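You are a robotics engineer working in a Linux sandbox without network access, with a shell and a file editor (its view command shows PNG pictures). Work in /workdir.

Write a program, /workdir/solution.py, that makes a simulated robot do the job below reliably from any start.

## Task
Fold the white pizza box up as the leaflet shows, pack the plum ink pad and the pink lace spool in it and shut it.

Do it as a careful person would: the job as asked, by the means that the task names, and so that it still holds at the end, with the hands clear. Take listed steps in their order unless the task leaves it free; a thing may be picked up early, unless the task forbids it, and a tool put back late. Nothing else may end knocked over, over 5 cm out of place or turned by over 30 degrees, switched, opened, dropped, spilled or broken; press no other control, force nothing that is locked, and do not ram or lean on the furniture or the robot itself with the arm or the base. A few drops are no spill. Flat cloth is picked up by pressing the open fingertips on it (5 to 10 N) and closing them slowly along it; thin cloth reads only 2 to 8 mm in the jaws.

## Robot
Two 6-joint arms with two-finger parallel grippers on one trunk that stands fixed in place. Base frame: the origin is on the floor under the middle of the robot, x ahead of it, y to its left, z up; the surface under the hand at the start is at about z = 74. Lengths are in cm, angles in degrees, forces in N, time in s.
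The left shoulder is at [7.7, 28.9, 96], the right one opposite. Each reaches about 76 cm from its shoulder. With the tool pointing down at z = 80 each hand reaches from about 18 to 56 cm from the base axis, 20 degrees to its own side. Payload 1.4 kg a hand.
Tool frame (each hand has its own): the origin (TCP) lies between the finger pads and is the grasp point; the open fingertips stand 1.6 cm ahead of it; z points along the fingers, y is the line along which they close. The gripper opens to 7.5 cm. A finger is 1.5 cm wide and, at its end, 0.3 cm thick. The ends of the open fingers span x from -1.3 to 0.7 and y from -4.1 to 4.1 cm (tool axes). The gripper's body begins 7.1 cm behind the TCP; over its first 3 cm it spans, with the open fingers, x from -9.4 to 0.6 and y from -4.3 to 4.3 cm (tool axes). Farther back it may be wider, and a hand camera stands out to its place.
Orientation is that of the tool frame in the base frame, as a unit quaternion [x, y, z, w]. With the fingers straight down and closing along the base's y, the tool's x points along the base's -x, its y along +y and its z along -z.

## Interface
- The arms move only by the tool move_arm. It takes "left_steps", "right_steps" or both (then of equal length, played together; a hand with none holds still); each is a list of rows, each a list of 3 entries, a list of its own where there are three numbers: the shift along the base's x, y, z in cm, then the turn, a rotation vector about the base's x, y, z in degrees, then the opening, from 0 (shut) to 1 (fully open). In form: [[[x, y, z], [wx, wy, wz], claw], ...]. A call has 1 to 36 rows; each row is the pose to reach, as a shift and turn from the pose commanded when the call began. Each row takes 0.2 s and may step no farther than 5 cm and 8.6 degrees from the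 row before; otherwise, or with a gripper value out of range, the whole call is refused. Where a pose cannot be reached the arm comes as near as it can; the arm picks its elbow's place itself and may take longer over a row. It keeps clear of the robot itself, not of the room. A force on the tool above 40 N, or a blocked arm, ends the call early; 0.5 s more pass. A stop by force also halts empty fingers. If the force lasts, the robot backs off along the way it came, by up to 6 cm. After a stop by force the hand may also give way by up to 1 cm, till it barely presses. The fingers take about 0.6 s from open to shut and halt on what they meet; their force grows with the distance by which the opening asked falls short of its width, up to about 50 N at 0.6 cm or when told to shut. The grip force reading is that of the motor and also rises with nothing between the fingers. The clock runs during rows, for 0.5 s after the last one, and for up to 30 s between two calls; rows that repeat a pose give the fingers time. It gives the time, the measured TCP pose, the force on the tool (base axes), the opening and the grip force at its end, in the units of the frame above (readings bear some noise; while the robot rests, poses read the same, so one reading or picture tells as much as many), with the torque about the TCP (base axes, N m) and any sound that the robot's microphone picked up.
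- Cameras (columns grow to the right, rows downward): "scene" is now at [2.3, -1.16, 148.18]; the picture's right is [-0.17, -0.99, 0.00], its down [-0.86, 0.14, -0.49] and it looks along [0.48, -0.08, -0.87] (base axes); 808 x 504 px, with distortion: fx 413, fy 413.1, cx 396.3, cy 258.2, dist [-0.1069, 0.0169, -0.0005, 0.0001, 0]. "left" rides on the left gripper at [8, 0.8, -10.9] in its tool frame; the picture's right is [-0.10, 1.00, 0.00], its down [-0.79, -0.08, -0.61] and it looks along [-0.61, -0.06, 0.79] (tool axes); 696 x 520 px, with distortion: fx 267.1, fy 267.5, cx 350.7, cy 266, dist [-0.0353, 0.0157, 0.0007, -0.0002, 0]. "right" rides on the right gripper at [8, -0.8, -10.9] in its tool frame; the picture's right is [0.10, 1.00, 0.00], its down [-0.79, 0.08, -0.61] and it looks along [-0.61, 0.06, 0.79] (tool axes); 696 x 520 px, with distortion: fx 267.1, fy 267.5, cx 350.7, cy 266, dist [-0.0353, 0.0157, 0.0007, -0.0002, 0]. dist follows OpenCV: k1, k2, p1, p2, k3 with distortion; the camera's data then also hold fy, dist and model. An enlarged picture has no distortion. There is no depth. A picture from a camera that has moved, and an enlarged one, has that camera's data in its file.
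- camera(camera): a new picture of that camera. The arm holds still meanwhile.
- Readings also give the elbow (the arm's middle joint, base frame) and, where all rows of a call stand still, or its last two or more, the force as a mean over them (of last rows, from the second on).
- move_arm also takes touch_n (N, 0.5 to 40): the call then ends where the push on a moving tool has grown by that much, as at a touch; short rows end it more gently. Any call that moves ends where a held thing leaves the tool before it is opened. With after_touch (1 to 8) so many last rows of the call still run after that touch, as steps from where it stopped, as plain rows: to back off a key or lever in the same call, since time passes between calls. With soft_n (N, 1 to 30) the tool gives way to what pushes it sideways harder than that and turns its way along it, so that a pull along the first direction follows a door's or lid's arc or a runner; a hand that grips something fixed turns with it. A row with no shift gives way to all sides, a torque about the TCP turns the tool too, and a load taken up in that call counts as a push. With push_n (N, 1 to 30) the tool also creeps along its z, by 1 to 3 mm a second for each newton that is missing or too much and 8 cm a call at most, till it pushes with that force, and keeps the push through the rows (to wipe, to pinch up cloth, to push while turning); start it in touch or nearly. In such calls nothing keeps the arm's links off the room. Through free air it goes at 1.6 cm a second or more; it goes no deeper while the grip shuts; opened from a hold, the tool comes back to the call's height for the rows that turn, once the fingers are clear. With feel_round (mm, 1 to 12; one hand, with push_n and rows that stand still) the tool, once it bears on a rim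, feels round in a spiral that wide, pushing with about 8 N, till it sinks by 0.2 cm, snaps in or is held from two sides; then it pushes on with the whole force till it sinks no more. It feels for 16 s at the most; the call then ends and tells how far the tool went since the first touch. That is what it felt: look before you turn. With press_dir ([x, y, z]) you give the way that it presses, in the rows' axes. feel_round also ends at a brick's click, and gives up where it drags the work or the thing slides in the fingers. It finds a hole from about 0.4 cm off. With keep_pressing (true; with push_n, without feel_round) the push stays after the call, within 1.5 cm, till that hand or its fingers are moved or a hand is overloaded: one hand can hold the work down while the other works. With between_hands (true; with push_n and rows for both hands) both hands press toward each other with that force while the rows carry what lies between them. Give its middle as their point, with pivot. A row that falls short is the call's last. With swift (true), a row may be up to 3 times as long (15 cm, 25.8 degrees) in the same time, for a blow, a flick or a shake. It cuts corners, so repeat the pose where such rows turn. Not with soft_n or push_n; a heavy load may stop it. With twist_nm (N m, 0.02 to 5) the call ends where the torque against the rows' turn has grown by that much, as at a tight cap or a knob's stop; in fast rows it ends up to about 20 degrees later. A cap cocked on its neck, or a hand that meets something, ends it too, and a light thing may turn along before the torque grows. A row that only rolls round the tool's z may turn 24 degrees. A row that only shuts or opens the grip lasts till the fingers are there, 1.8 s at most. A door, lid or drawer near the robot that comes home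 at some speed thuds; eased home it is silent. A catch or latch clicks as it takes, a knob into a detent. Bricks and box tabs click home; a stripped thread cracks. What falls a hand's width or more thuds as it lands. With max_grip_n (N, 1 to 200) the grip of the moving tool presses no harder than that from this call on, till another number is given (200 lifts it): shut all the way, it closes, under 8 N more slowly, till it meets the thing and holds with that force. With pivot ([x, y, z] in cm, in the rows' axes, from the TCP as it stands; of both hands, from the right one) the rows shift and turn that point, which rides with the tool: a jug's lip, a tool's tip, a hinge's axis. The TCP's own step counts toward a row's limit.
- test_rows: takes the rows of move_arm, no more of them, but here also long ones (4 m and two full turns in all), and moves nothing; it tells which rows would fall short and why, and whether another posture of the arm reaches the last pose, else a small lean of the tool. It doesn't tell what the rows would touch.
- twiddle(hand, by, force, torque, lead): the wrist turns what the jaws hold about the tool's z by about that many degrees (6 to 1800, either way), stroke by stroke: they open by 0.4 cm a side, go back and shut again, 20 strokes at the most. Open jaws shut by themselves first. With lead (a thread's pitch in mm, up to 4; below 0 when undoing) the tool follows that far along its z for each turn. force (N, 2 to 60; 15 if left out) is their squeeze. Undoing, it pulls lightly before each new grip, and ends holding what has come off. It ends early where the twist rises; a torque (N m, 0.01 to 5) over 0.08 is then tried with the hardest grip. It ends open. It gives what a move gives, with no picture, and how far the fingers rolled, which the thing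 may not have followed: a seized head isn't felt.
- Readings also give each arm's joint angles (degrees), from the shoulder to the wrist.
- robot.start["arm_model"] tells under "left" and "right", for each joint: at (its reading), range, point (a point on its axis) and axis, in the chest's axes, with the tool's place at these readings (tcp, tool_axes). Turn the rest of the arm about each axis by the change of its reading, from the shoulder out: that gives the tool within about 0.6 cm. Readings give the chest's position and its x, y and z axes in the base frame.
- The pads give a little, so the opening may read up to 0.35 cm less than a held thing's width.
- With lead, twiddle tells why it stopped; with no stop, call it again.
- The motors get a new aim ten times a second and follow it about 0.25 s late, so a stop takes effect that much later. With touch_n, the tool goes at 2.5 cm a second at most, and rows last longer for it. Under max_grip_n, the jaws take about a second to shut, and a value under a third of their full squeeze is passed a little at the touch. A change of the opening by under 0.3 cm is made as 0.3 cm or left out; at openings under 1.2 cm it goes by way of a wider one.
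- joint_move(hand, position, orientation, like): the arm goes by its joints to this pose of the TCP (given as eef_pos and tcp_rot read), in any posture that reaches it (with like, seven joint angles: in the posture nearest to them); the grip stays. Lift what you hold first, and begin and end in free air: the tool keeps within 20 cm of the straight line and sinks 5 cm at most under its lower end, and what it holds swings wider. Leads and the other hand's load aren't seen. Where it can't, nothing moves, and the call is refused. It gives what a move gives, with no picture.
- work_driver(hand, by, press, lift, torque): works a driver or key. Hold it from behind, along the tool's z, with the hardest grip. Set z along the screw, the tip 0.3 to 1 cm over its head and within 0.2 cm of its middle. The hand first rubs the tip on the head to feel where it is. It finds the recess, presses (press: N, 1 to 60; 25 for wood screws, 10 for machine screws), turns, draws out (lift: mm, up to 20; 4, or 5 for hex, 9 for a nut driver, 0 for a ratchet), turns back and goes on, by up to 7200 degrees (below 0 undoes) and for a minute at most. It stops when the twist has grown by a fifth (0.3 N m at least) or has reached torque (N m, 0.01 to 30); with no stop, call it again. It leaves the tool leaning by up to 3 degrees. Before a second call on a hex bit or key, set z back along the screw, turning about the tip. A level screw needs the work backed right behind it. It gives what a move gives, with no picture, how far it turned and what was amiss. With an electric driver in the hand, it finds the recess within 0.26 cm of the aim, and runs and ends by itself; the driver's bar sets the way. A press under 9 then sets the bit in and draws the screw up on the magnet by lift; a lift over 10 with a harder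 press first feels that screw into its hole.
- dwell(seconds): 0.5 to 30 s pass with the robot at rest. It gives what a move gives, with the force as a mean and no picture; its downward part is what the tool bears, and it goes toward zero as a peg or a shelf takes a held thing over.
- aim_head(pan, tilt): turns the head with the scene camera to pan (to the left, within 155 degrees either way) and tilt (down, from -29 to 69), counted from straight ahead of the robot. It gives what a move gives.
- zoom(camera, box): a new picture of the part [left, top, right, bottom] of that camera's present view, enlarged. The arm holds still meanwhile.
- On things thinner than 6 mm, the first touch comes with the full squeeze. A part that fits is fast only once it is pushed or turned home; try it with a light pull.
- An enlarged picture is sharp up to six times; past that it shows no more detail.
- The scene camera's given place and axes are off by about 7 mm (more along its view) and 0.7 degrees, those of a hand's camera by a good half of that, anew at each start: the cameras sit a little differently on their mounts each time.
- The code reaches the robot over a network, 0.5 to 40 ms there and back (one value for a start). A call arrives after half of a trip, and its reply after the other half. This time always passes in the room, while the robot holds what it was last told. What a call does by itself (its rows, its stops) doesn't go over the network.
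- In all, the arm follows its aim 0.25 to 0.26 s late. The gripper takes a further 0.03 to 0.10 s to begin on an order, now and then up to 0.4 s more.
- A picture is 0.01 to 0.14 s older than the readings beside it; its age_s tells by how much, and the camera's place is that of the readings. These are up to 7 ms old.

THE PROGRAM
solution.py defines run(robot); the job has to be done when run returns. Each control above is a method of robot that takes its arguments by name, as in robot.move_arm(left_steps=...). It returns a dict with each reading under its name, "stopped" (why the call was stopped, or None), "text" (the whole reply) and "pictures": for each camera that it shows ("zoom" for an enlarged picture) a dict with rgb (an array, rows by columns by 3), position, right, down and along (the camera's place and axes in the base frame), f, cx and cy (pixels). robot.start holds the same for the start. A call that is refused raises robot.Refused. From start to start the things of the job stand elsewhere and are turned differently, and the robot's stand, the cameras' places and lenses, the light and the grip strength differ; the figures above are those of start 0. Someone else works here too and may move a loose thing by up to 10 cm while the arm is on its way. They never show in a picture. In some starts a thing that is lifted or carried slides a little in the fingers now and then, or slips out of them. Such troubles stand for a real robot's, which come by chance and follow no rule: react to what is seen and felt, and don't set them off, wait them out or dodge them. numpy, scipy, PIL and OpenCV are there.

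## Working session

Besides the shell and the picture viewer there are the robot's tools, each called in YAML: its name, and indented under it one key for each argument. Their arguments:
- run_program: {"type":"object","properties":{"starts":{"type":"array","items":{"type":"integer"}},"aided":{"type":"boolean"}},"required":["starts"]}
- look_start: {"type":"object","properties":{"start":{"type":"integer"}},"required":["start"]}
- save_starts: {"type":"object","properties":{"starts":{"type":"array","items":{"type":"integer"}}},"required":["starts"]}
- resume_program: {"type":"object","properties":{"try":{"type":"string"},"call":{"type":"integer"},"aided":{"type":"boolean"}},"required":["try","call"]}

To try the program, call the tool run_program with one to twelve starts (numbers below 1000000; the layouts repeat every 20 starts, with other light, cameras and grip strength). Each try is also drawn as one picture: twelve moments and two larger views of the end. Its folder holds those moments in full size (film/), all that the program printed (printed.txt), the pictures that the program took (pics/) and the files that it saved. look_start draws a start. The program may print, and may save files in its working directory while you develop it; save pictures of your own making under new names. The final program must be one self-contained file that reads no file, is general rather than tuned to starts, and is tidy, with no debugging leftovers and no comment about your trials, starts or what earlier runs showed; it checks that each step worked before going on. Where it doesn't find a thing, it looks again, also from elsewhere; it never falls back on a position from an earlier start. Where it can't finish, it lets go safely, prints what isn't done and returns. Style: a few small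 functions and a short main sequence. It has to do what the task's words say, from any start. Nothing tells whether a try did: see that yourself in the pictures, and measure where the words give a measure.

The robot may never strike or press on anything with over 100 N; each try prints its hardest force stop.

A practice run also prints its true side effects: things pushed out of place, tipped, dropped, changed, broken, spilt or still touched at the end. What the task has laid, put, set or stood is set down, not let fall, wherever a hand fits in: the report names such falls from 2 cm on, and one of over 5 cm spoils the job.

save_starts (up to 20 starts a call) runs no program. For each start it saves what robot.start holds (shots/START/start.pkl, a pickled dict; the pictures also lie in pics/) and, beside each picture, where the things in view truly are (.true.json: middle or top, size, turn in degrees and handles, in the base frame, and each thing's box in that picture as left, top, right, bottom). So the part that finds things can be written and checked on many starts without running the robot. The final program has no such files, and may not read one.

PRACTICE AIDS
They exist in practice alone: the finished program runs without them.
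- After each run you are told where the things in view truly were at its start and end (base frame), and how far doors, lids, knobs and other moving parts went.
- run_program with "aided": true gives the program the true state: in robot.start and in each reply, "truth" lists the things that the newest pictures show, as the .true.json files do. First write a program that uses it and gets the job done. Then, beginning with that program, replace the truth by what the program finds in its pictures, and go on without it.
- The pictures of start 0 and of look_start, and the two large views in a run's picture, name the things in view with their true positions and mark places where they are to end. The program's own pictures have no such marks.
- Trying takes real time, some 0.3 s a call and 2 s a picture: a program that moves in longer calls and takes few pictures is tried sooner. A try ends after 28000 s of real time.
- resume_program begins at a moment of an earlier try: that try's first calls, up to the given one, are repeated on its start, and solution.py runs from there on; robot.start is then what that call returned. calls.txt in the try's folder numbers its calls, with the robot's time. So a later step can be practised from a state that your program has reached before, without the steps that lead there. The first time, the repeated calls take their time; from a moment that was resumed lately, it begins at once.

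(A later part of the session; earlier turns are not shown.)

```bash
cd /workdir && ls && ls runs | tail -8 && wc -l src/*.py
```

```text
dev
pics
runs
shots
solution.py
src
start0
073_start22
074_start22
075_start22
076_start22
077_start22
078_start23
078_start24
079_start23
  247 src/a_geometry.py
  279 src/b_seeing.py
  277 src/c_cell.py
   76 src/d_survey.py
  375 src/e_folding.py
  124 src/f_packing.py
  128 src/g_main.py
 1506 total
```

```bash
cd /workdir && cat src/a_geometry.py src/b_seeing.py
```

```text
"""Folds a flat pizza box blank, packs an ink pad and a lace spool in it and shuts it.

Lengths are in cm, angles in degrees, forces in N. The box frame has its origin under the middle
of the box's floor, u away from the robot, v toward the front wall (the robot's left) and w up.
"""
import copy
import math
import re
from collections import namedtuple
from contextlib import suppress
from functools import partial

import cv2
import numpy as np
from scipy.ndimage import map_coordinates
from scipy.optimize import least_squares, minimize
from scipy.spatial.transform import Rotation

TABLE = 74.0
CARD = 0.28
X, Y, UP = np.eye(3)


class Unfinished(Exception):
    """A step of the job cannot be done."""


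# ---------------------------------------------------------------- geometry

def cs(angle):
    return math.cos(math.radians(angle)), math.sin(math.radians(angle))


def unit(vector):
    return np.asarray(vector, float) / np.linalg.norm(vector)


def turn(vector):
    """Rotation matrix of a rotation vector in degrees."""
    return cv2.Rodrigues(np.radians(np.asarray(vector, float)))[0]


def turn_of(R):
    skew = np.array([R[2, 1] - R[1, 2], R[0, 2] - R[2, 0], R[1, 0] - R[0, 1]]) / 2
    sine = math.hypot(*skew)
    return skew * math.degrees(math.atan2(sine, (np.trace(R) - 1) / 2)) / max(sine, 1e-12)


def box_at(x, y, yaw):
    """The box frame of a box that lies at this place on the table."""
    return np.array([x, y, TABLE]), turn(yaw * UP)


def place_of(box):
    return np.array([box[0][0], box[0][1], math.degrees(math.atan2(box[1][1, 0], box[1][0, 0]))])


def cut_pattern():
    """The blank's panels: name -> (parent, point on the crease, crease axis, outline lying flat)."""
    def mirrored(half):
        return half + [(-u, v) for u, v in half[::-1]]

    panels = {
        "floor": (None, (0, 0), X, mirrored([(8.65, -7.9), (8.65, 7.9)])),
        "front": ("floor", (0, 7.9), X, mirrored([(8.75, 7.9), (8.75, 12.72)])),
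        "top": ("front", (0, 12.72), X, mirrored([(8.38, 12.72), (8.35, 13.4)])),
        "inner": ("top", (0, 13.4), X, mirrored([(8.35, 13.4), (8.08, 17.95), (6.5, 17.95), (6.3, 18.25),
                                                 (3.2, 18.25), (3.0, 17.95)])),
        "back": ("floor", (0, -7.9), -X, mirrored([(8.65, -12.7), (8.65, -7.9)])),
        "lid": ("back", (0, -12.7), -X, mirrored([(8.22, -27.47), (8.22, -12.7)])),
        "flap": ("lid", (0, -27.5), -X, mirrored([(6.55, -31.38), (7.7, -27.5)])),
    }
    wall = [(8.65, -7.58), (13.45, -7.58), (13.45, 7.58), (8.65, 7.58)]
    front_ear = [(8.95, 7.58), (13.25, 7.58), (13.25, 11.6), (12.3, 13.53), (8.95, 13.53)]
    back_ear = [(8.95, -13.03), (12.27, -13.03), (13.25, -11.1), (13.25, -7.58), (8.95, -7.58)]
    wing = [(8.22, -26.62), (12.15, -25.2), (12.15, -17.6), (11.0, -15.4), (9.8, -14.0), (8.9, -13.4), (8.22, -13.3)]
    for s, side in SIDE.items():
        for name, parent, point, axis, outline in (
                (side, "floor", (s * 8.65, 0), -s * Y, wall),
                (side + " front ear", side, (0, 7.58), X, front_ear),
                (side + " back ear", side, (0, -7.58), -X, back_ear),
                (side + " wing", "lid", (s * 8.2, 0), -s * Y, wing)):
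            panels[name] = (parent, point, axis, [(s * u, v) for u, v in outline][::s])
    return panels


SIDE = {1: "far", -1: "near"}
PANELS = cut_pattern()


def folded(angles):
    """Rotation and shift that take each flat panel to its place in the box frame."""
    placed = {None: (np.eye(3), CARD / 2 * UP)}
    for name, (parent, point, axis, _) in PANELS.items():
        R, p = turn(axis * angles.get(name, 0.0)), np.array([*point, 0.0])
        placed[name] = (placed[parent][0] @ R, placed[parent][0] @ (p - R @ p) + placed[parent][1])
    del placed[None]
    return placed


def corners(box, angles):
    points = [np.array(PANELS[name][3]) @ R[:, :2].T + t for name, (R, t) in folded(angles).items()]
    return np.vstack(points) @ box[1].T + box[0]


# ---------------------------------------------------------------- the arms

HANDS = ("left", "right")
SIGN = {"left": 1, "right": -1}
OTHER = {"left": "right", "right": "left"}
DOWN = np.diag([-1.0, 1.0, -1.0])
LIMITS = np.array([[-148, 173], [-88, 118], [22, 169], [-88, 88], [2, 178], [-118, 118]], float)
WRIST_TO_TCP = np.array([4.4, 0.0, 16.63])
TIP = np.array([0.62, 0.0, 1.52])                    # a fingertip's corner on the camera's side
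HEEL = np.array([-1.0, 0.0, 1.52])                   # its other corner
PALM = np.array([-9.4, 0.0, -6.0])                   # the edge of the plate that the fingers stand on
SERVO = np.array([330, 345, 360, 14, 12, 10])        # N m / rad; this give shows in the readings
FLEX = np.array([1600, 2100, 1100, 105, 115, 100])   # N m / rad; this give does not
OPEN = 7.5

# Spheres (frame, x, y, z, radius); the frames are the tool's, the wrist's and the forearm's.
ARM_SPHERES = np.array([
    [0, -0.6, 1.3, 2.7, 1.1], [0, -4.7, -2.8, -3.3, 0.7], [0, -8.0, 5.5, -6.4, 0.8], [0, -7.8, -3.2, -8.3, 1.6],
    [0, -3.0, 3.5, -6.5, 0.8], [0, -1.3, -3.0, -6.2, 0.2], [0, 9.0, 0.9, -11.5, 0.9], [0, -3.6, -1.8, -13.6, 1.8],
    [1, 7.7, 3.4, -1.7, 0.6], [1, 0.2, 0.2, 0.0, 4.3], [1, 5.0, 0.2, 0.6, 4.4], [2, 0.6, 2.4, 0.4, 3.6],
    [2, 0.1, -1.2, -1.1, 4.5], [2, -4.9, 0.4, -1.8, 4.2], [2, -13.5, 0.2, -1.2, 3.9]])
HAND_SPHERES = np.array([
    [0, -0.6, 0.4, -0.4, 2.1], [0, 0.2, -1.3, -3.5, 1.2], [0, -7.3, -0.2, -5.6, 3.0], [0, -7.8, -2.7, -8.1, 2.3],
    [0, -0.7, 3.3, -7.0, 1.8], [0, 0.1, -3.0, -6.7, 1.3], [0, 8.7, 0.8, -12.0, 2.0], [0, -4.4, -0.2, -11.5, 3.3],
    [0, -5.1, 0.1, -14.9, 3.6], [1, 0.1, -0.3, 0.6, 4.0], [2, 0.0, 0.0, 0.0, 4.0]])
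FINGER_SPHERES = np.array([[0, 0, 0, 1.0, 0.5], [0, -1.2, 0.3, -1.5, 1.3], [0, -1, 0.9, -4.5, 1.6], [0, -7, 0.9, -4.5, 1.6]])
TRUNK_CORNER = np.array([15.8, 85.6])                # x and z of the trunk's front top edge

Links = namedtuple("Links", "p R frames points axes")


def links(hand, q):
    """Forward kinematics."""
    s = SIGN[hand]
    foot, base = np.array([6, 30 * s, 96.0]), turn(-s * q[0] * UP)
    fore, pitch = base @ turn((q[1] + q[2] - 90) * Y), base @ turn((q[1] + q[2] + q[3] - 180) * Y)
    shoulder = foot + 2 * base[:, 0]
    elbow = shoulder + base @ turn(q[1] * Y) @ [0, 0, 26.4]
    knuckle = elbow + fore @ [24.5, 0, 6.0]
    wrist = knuckle - 7.4 * pitch[:, 2]
    yawed = pitch @ turn(s * (q[4] - 90) * X)
    R = yawed @ turn(s * q[5] * UP) @ DOWN
    p = wrist + R @ WRIST_TO_TCP
    return Links(p, R, ((p, R), (wrist, pitch), (knuckle, fore)), (foot, shoulder, elbow, knuckle, wrist, wrist),
                 (-s * UP, base[:, 1], base[:, 1], base[:, 1], s * pitch[:, 0], s * yawed[:, 2]))


def joints(hand, p, R):
    """Inverse kinematics; beyond its reach the arm is stretched out."""
    s = SIGN[hand]
    w = p - R @ WRIST_TO_TCP - [6, 30 * s, 96]
    heading = math.degrees(math.atan2(w[1], w[0]))
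    M = turn(-heading * UP) @ R @ DOWN
    pitch = math.atan2(M[0, 2], M[2, 2])
    r, z = math.hypot(w[0], w[1]) - 2 + 7.4 * math.sin(pitch), w[2] + 7.4 * math.cos(pitch)
    upper, lower = 26.4, math.hypot(24.5, 6)
    d = min(max(math.hypot(r, z), 2.0), upper + lower - 1e-6)
    shoulder = math.atan2(r, z) - math.acos((upper**2 + d**2 - lower**2) / (2 * upper * d))
    elbow = math.pi - math.acos((upper**2 + lower**2 - d**2) / (2 * upper * lower)) + math.atan2(6, 24.5)
    return np.degrees([-s * math.radians(heading), shoulder, elbow, pitch + math.pi - shoulder - elbow,
                       math.pi / 2 - s * math.asin(np.clip(M[1, 2], -1, 1)), s * math.atan2(M[1, 0], M[1, 1])])


def torques(hand, q, tip, force):
    """Joint torques that press the tool's point tip on something with this force."""
    arm = links(hand, q)
    return np.cross(arm.axes, arm.p + arm.R @ tip - np.array(arm.points)) @ force / 100


def spheres(table, frames):
    return np.array([frames[int(row[0])][0] + frames[int(row[0])][1] @ row[1:4] for row in table]), table[:, 4]


def gap_between(a, b):
    return (np.linalg.norm(a[0][:, None] - b[0], axis=2) - a[1][:, None] - b[1]).min()


def attitude(azimuth, lean=0.0, tilt=0.0):
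    """Tool pointing down with its camera toward azimuth, leaning that way and tilted sideways."""
    return turn(azimuth * UP) @ turn(tilt * X) @ turn(lean * Y) @ np.diag([1.0, -1.0, -1.0])


def facing(azimuth, lean, tilt, toward):
    """Attitude with the gripper's body tilted toward a direction, and the finger on that side."""
    finger = int(np.sign(attitude(azimuth)[:, 1] @ toward))
    return attitude(azimuth, lean, finger * tilt), finger


class ArmModel:
    """Where the tool and its camera truly are, for a pose as the motors read it.

    The parameters are the foot's shift (3) and lean (2), the joints' offsets (6) and sag (4)
    and the camera's shift (3) and turn (3) on its mount.
    """
    MEAN = np.r_[np.zeros(4), -1.2, np.zeros(6), 0.25, 0.55, 0.9, -0.5, np.zeros(6)]
    SPREAD = np.r_[2, 2, 2, 0.7, 0.9, 2, 2, 2, 4, 3, 3, 0.15, 0.2, 0.2, 0.3, 0.35, 0.35, 0.35, 0.4, 0.4, 0.4]

    def __init__(self, hand):
        self.hand, self.x = hand, self.MEAN.copy()

    def tool(self, q, x=None):
        x = self.x if x is None else x
        wrist = -cs(q[1] + q[2] + q[3] - 180)[1]
        elbow = 0.7 * cs(q[1] + q[2] - 104)[0] + 0.3 * wrist
        sag = x[11:15] * [cs(q[1])[1] + elbow, elbow, wrist, cs(q[4] - 90)[1]]
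        arm = links(self.hand, q + x[5:11] + np.r_[0, sag, 0])
        foot, lean = np.array([6, 30 * SIGN[self.hand], 92.0]), turn([x[3], x[4], 0])
        return foot + x[:3] + lean @ (arm.p - foot), lean @ arm.R

    def order(self, way):
        """The pose to command so that the tool truly gets to this way point and presses as asked."""
        p, R = way.p, way.R
        for _ in range(3):
            got_p, got_R = self.tool(joints(self.hand, p, R))
            p, R = p + way.p - got_p, way.R @ got_R.T @ R
        q = joints(self.hand, p, R)
        give = np.degrees(torques(self.hand, q, way.tip, way.force) * (1 / SERVO + 1 / FLEX)) if way.force.any() else 0
        return links(self.hand, q + give)[:2]

    def mounted(self, cam, read, tool, x):
        p, R = read[1].T @ (cam.p - read[0]) + x[15:18], turn(x[18:]) @ read[1].T @ cam.R
        return cam.at(tool[0] + tool[1] @ p, tool[1] @ R)

    def camera(self, cam, read):
        return self.mounted(cam, read, self.tool(joints(self.hand, *read)), self.x)

    def learn(self, fingertips, views):
        """Fits the model to sights of the hand's own fingertips and of the flat blank."""
        def residuals(z):
            x = self.MEAN + z * self.SPREAD
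            out = [z]
            for cam, read, points, pixels in fingertips:
                out.append((self.mounted(cam, read, (np.zeros(3), np.eye(3)), x).pixels(points) - pixels).ravel() / 0.5)
            for cam, read, q, seen, centre, weight in views:
                now = self.mounted(cam, read, self.tool(q, x), x)
                R = now.R @ seen.R.T
                out.append(weight @ np.r_[now.p - centre - R @ (seen.p - centre), turn_of(R)])
            return np.concatenate(out)

        result = least_squares(residuals, (self.x - self.MEAN) / self.SPREAD, loss="soft_l1", f_scale=2.5, max_nfev=8)
        self.x = self.MEAN + result.x * self.SPREAD
        return result.fun[len(self.x):]


# ---------------------------------------------------------------- seeing

class Camera:
    """A picture, with the place and the lens that it was taken through."""

    def __init__(self, picture):
        self.image = cv2.GaussianBlur(picture["rgb"].astype(np.float32), (0, 0), 0.8) + 1
        self.p = np.array(picture["position"], float)
        left, _, right = np.linalg.svd(np.column_stack([picture[axis] for axis in ("right", "down", "along")]))
        self.R = left @ right
        self.f = np.array([picture["f"], picture.get("fy", picture["f"])], float)
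        self.c = np.array([picture["cx"], picture["cy"]], float)
        self.dist = np.array(picture.get("dist", np.zeros(5)), float)

    def at(self, p, R):
        other = copy.copy(self)
        other.p, other.R = p, R
        return other

    def nudged(self, x, centre):
        R = turn(x[3:])
        return self.at(centre + R @ (self.p - centre) + x[:3], R @ self.R)

    def pixels(self, points):
        d = (np.asarray(points) - self.p) @ self.R
        xy = d[..., :2] / np.maximum(d[..., 2:], 0.1)
        r2 = np.minimum((xy**2).sum(-1, keepdims=True), 4.0)
        k1, k2, p1, p2 = self.dist[:4]
        skew = 2 * xy[..., :1] * xy[..., 1:] * [p1, p2] + (r2 + 2 * xy**2) * [p2, p1]
        return self.c + self.f * (xy * (1 + k1 * r2 + k2 * r2**2) + skew)

    def on_level(self, pixels, z):
        K = np.array([[self.f[0], 0, self.c[0]], [0, self.f[1], self.c[1]], [0, 0, 1]])
        xy = cv2.undistortPoints(np.array(pixels, float).reshape(-1, 1, 2), K, self.dist).reshape(-1, 2)
        rays = np.column_stack([xy, np.ones(len(xy))]) @ self.R.T
        return self.p + rays * ((z - self.p[2]) / rays[:, 2:])

    def whiteness(self):
        return 2 * self.image[..., 2] / (self.image[..., 0] + self.image[..., 1])

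    def dark(self, share):
        brightness = self.image.max(2)
        return (brightness < share * np.percentile(brightness[::4, ::4], 90)).astype(np.uint8)

    def from_above(self, image):
        """The image laid on the table, in the cells of GRID."""
        return cv2.remap(image, self.pixels(GRID).astype(np.float32), None, cv2.INTER_LINEAR)


CELL = 0.5
GRID = np.dstack([*np.meshgrid(np.arange(10, 90, CELL), np.arange(-65, 65, CELL), indexing="ij"), np.full((160, 260), TABLE)])


def sample(image, pixels):
    return map_coordinates(image, [pixels[..., 1], pixels[..., 0]], order=1, cval=np.nan)


def fill(canvas, polygons, value):
    for polygon in np.clip(polygons, -2000, 4000):
        cv2.fillPoly(canvas, [np.round(16 * polygon).astype(np.int32)], value, shift=4)
    return canvas


def climb(score, x, directions, steps):
    """Pattern search for the greatest score."""
    best = score(x)
    for step in steps:
        for _ in range(10):
            before = best
            for direction in directions:
                for trial in (x + step * direction, x - step * direction):
                    value = score(trial)
                    if value > best:
                        x, best = trial, value
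                        break
            if best == before:
                break
    return x, best


def cut_edges(length, clear):
    """The blank's cut edges in short pieces: panel number, both ends and outward normal of each."""
    outlines = [np.array(panel[3], np.float32) for panel in PANELS.values()]
    pieces = []
    for number, outline in enumerate(outlines):
        for a, b in zip(outline, np.roll(outline, -1, 0)):
            normal = unit([(b - a)[1], (a - b)[0]])
            stops = np.linspace(a, b, int(np.linalg.norm(b - a) / length) + 1)
            for start, end in zip(stops, stops[1:]):
                beyond = [tuple(map(float, (start + end) / 2 + d * normal)) for d in clear]
                if all(cv2.pointPolygonTest(other, point, False) < 0 for other in outlines for point in beyond):
                    pieces.append((number, [[*start, 0], [*end, 0]], [*normal, 0]))
    return [np.array(column) for column in zip(*pieces)]


CUT_PANEL, CUT_ENDS, CUT_NORMAL = cut_edges(0.9, (0.1, 0.35))
_, RIM_ENDS, RIM_NORMAL = cut_edges(0.5, (0.15, 0.5, 0.9))
FACES = np.array([[(u, v, 0) for u, v in (panel[3] + panel[3][-1:] * 12)[:12]] for panel in PANELS.values()])
SLOTS = np.array([[(s * u, v, CARD) for u, v in ((3, 7), (6.5, 7), (6.5, 7.5), (3, 7.5))] for s in SIDE])


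def rim_of(box, angles):
    """Points along the card's cut edges."""
    R, t = (np.array(column)[CUT_PANEL] for column in zip(*folded(angles).values()))
    return ((CUT_ENDS[:, :1] @ R.transpose(0, 2, 1))[:, 0] + t) @ box[1].T + box[0]


def drawn(cam, box, angles, canvas):
    """Marks on the canvas where the camera would see level faces of the card (1), steep ones (2) and cut edges (4)."""
    cam = cam.at(box[1].T @ (cam.p - box[0]), box[1].T @ cam.R)
    R, t = (np.array(column) for column in zip(*folded(angles).values()))
    half = CARD / 2 * R[:, None, :, 2]
    faces = FACES @ R.transpose(0, 2, 1) + t[:, None]
    steep = R[:, 2, 2] * np.sign(((cam.p - t) * R[:, :, 2]).sum(1)) < 0.4
    for mark, panels in ((2, steep), (1, ~steep)):
        fill(canvas, cam.pixels(np.vstack([(faces + half)[panels], (faces - half)[panels]])), mark)
    ends = CUT_ENDS @ R[CUT_PANEL].transpose(0, 2, 1) + t[CUT_PANEL, None]
    middle, eye = (ends.mean(1) - t[:, None]) @ R, (cam.p - t[:, None]) @ R
    share = middle[..., 2:] / (middle[..., 2:] - eye[..., 2:] + 1e-9)
    hit = (middle + share * (eye - middle))[..., :2]
    covered = (hit > FACES.min(1)[:, None, :2]) & (hit < FACES.max(1)[:, None, :2]) & (share > 0.003) & (share < 1)
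    facing_eye = ((eye[CUT_PANEL, 0] - CUT_ENDS[:, 0]) * CUT_NORMAL).sum(1) > 0
    strips = np.hstack([ends + half[CUT_PANEL], (ends - half[CUT_PANEL])[:, ::-1]])
    shown = cam.pixels(np.vstack([strips[facing_eye & ~covered.all(2).any(0)], SLOTS]))
    return cv2.fillPoly(canvas, list(np.round(16 * np.clip(shown, -2000, 4000)).astype(np.int32)), 4, shift=4)


def hidden_by_robot(cam, arms):
    mask = cv2.dilate(cv2.morphologyEx(cam.dark(0.4), cv2.MORPH_OPEN, np.ones((7, 7))), np.ones((7, 7)))
    for arm in arms:
        for point in np.vstack([np.linspace(a, b, 12) for a, b in zip(arm.points[1:4], arm.points[2:5])]):
            depth = (point - cam.p) @ cam.R[:, 2]
            if depth > 10:
                cv2.circle(mask, tuple(map(int, cam.pixels(point))), int(7.5 * cam.f[0] / depth), 1, -1)
    return mask > 0


def card_evidence(cam, hidden):
    """1 where the picture shows white card, -1 where it shows wood or a cut edge, 0 where unknown."""
    whiteness = cam.whiteness()
    near_grey = whiteness[~hidden & (whiteness > 0.7) & (whiteness < 1.15)][::7]
    level = np.percentile(near_grey, (20, 97)).mean()
    for _ in range(4):
        wood, card = np.median(near_grey[near_grey < level]), np.percentile(near_grey[near_grey >= level], 60)
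        level = wood + 0.45 * (card - wood)
    return np.where(hidden, 0, np.clip((whiteness - level) / (0.25 * (card - wood)), -1, 1)).astype(np.float32)


def edge_evidence(cam):
    """Near 1 on thin brown lines, such as the card's cut edges."""
    lines = cv2.morphologyEx(cam.image[..., 0] / (cam.image[..., 2] + 8), cv2.MORPH_TOPHAT, np.ones((9, 9)))
    return cv2.GaussianBlur(np.clip((lines - 0.05) / 0.2, 0, 1), (0, 0), 1.2)


def flat_template(yaw, size=150):
    faces = (FACES @ turn(yaw * UP).T)[..., 1::-1]
    return fill(np.zeros((size, size), np.uint8), faces / CELL + size // 2, 1)


def find_blank(evidence):
    """The place of the flat blank in a view from above, and how well its shape fits there (up to 1)."""
    padded, found = cv2.copyMakeBorder(evidence, 75, 75, 75, 75, cv2.BORDER_CONSTANT, value=0), []
    for yaw in range(-60, 61, 3):
        inside = flat_template(yaw)
        around = cv2.dilate(inside, np.ones((9, 9))) - inside
        template = (inside / inside.sum() - around / around.sum()).astype(np.float32) / 2
        _, best, _, (column, row) = cv2.minMaxLoc(cv2.matchTemplate(padded, template, cv2.TM_CCORR)[:-1, :-1])
        found.append((best, *GRID[row, column, :2], yaw))
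    return np.array(max(found)[1:]), max(found)[0]


def fit_box(cam, faces, backdrop, place, angles, free):
    """Shifts the box and bends its free creases till its drawing agrees best with the picture."""
    def drawing(x, canvas):
        return drawn(cam, box_at(*x[:3]), {**angles, **dict(zip(free, x[3:]))}, canvas)

    def score(x, edge_weight):
        marks = drawing(x, backdrop.copy())
        agreement = [cv2.mean(image, marks & mark)[0] * cv2.countNonZero(marks & mark) for mark, image in gains.items()]
        return np.dot(agreement, (1, 1, edge_weight)) - 3 * np.minimum(abs(x - guess)[3:], 40).sum()

    def refined(x, edge_weights):
        for edge_weight in edge_weights:
            merit = partial(score, edge_weight=edge_weight)
            for bend in bends:
                trials = x + np.outer(np.arange(-150, 151, 3), bend)
                x = max([x, *(trial for trial in trials if (lowest < trial[3:]).all() and trial[3:].max() < 125)], key=merit)
            x, best = climb(merit, x, shifts + [10 * bend for bend in bends], (0.3, 0.12, 0.05))
        return x, best

    guess = np.r_[place, [angles[name] for name in free]]
    gains = {1: faces, 2: np.maximum(faces, -0.15), 4: edge_evidence(cam) * (faces != 0)}   # steep faces take on the table's colour
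    axes, lowest = np.eye(len(guess)), np.array([-75 if "ear" in name else -8 for name in free])
    shifts = [axes[0], axes[1], 4 * axes[2], 4 * axes[2] - 0.45 * axes[0]]
    bends = list(axes[3:]) + [axes[3 + i] - axes[3 + j] for i, a in enumerate(free) for j, b in enumerate(free) if PANELS[b][0] == a]
    shifted, _ = climb(partial(score, edge_weight=0), guess, shifts, (2, 0.7, 0.25))
    x, _ = max(refined(shifted, (0, 4, 9)), refined(guess, (4, 9)), key=lambda result: result[1])
    covered = faces[drawing(x, np.zeros_like(backdrop)) == 1]
    return x[:3], dict(zip(free, x[3:])), covered.sum() / (abs(covered).sum() + 1)


def fit_flat(cam, centre, box, reaches, cm, deg):
    """Moves the camera about centre till the flat blank's rim lies on the picture's edges.

    Returns the camera, how firmly the picture holds it, and the number of rim points that fit.
    """
    points, normals = (RIM_ENDS.mean(1) + CARD * UP) @ box[1].T + box[0], RIM_NORMAL @ box[1].T
    dark = cv2.dilate(cam.dark(0.3), np.ones((5, 5))).astype(np.float32)
    x, prior = np.zeros(6), np.repeat([1 / cm, 1 / deg], 3) ** 2
    for reach in reaches:
        now = cam.nudged(x, centre)
        at = now.pixels(points)
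        out = (now.pixels(points + 0.05 * np.cross(UP, normals)) - at)[:, ::-1] * [1, -1]
        out *= np.sign(((now.pixels(points + 0.05 * normals) - at) * out).sum(1))[:, None]
        out /= np.linalg.norm(out, axis=1, keepdims=True) + 1e-9
        line = at[:, None] + out[:, None] * np.arange(-reach, reach + 0.1, 0.25)[:, None]
        image, gap = (250 * cam.whiteness(), 2) if reach > 4 else (cam.image[..., 2], 1)
        step = np.nan_to_num(sample(image, line - gap * out[:, None]) - sample(image, line + gap * out[:, None]))
        step[sample(dark, line) > 0] = 0
        ok = (step.max(1) > 10) & ((points - now.p) @ now.R[:, 2] > 0.45 * np.linalg.norm(points - now.p, axis=1))
        found = line[np.arange(len(points)), step.argmax(1)][ok]

        def miss(y):
            return ((cam.nudged(y, centre).pixels(points[ok]) - found) * out[ok]).sum(1)

        scale = max(0.5, reach / 4)
        for _ in range(4):
            r = miss(x)
            J = np.column_stack([(miss(x + 1e-3 * axis) - r) / 1e-3 for axis in np.eye(6)])
            weight = 1 / (1 + (r / scale) ** 2) / (4 * scale) ** 2
            firmness = J.T @ (J * weight[:, None])
            x = x - np.linalg.solve(firmness + np.diag(prior), J.T @ (weight * r) + prior * x)
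    return cam.nudged(x, centre), firmness, int((abs(miss(x)) < 1).sum())


def finger_corners(cam, read, width):
    """The two fingertips' corners in the tool frame and in the hand camera's picture."""
    points, pixels = TIP + np.outer([-1, 1], (width / 2 + 0.12) * Y), []
    for x, y in (cam.pixels(read[0] + points @ read[1].T) - 20).astype(int):
        grey = cv2.resize(cam.image[y:y + 48, x:x + 40].mean(2), None, fx=6, fy=6, interpolation=cv2.INTER_CUBIC)
        _, labels = cv2.connectedComponents((grey < (np.percentile(grey, 3) + np.median(grey[:40])) / 2).astype(np.uint8))
        rows, columns = np.nonzero(labels == np.bincount(labels[-1], minlength=2)[1:].argmax() + 1)
        if not len(rows):
            return None
        pixels.append([x + (columns[rows < rows.min() + 15].mean() + 0.5) / 6 - 0.5, y + rows.min() / 6 - 0.5])
    return points, np.array(pixels)


Item = namedtuple("Item", "name hand rim height width keep_off colour")
PAD = Item("plum ink pad", "left", np.array([(u * 2.4, v * 3.4, 0) for u in (-1, 1) for v in (-1, 1)]), 1.7, 5.0, 30.5,
           lambda r, g, b: (b > 1.35 * g) & (r > 1.15 * g) & (b > 0.95 * r))
SPOOL = Item("pink lace spool", "right", np.array([(*cs(a), 0) for a in range(0, 360, 20)]) * 2.7, 1.8, 5.4, 28.0,
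             lambda r, g, b: (r > 1.3 * g) & (b > 0.86 * g) & (r > 1.12 * b))


def find_item(cam, item, near=None, level=TABLE):
    """The place (x, y, yaw) of an item that lies flat, from the patch of its colour; None if unseen."""
    def outline(x):
        rim = item.rim @ turn(x[2] * UP).T + [x[0], x[1], level]
        return cv2.convexHull(cam.pixels(np.vstack([rim, rim + item.height * UP])).astype(np.float32))

    def overlap(x):
        mine = outline(x)
        both = cv2.intersectConvexConvex(mine, patch)[0]
        return both / (cv2.contourArea(mine) + cv2.contourArea(patch) - both + 1e-6)

    mask = (item.colour(*cam.image.transpose(2, 0, 1)) & (cam.image.max(2) > 30)).astype(np.uint8)
    mask = cv2.morphologyEx(cv2.morphologyEx(mask, cv2.MORPH_OPEN, np.ones((2, 2))), cv2.MORPH_CLOSE, np.ones((5, 5)))
    found = [(0.0, None)]
    for contour in cv2.findContours(mask, cv2.RETR_EXTERNAL, cv2.CHAIN_APPROX_SIMPLE)[0]:
        patch = cv2.convexHull(contour).astype(np.float32)
        x, y, _ = cam.on_level(patch.mean(0), level + item.height / 2)[0]
        if cv2.contourArea(patch) > 150 and (near is None or math.dist((x, y), near[:2]) < 14):
            start = max((np.array([x, y, yaw]) for yaw in range(-90, 90, 15)), key=overlap)
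            found.append(climb(overlap, start, np.diag([1, 1, 15]), (0.5, 0.2, 0.08, 0.03))[::-1])
    fit, place = max(found, key=lambda pair: pair[0])
    return place if fit > 0.72 else None
```

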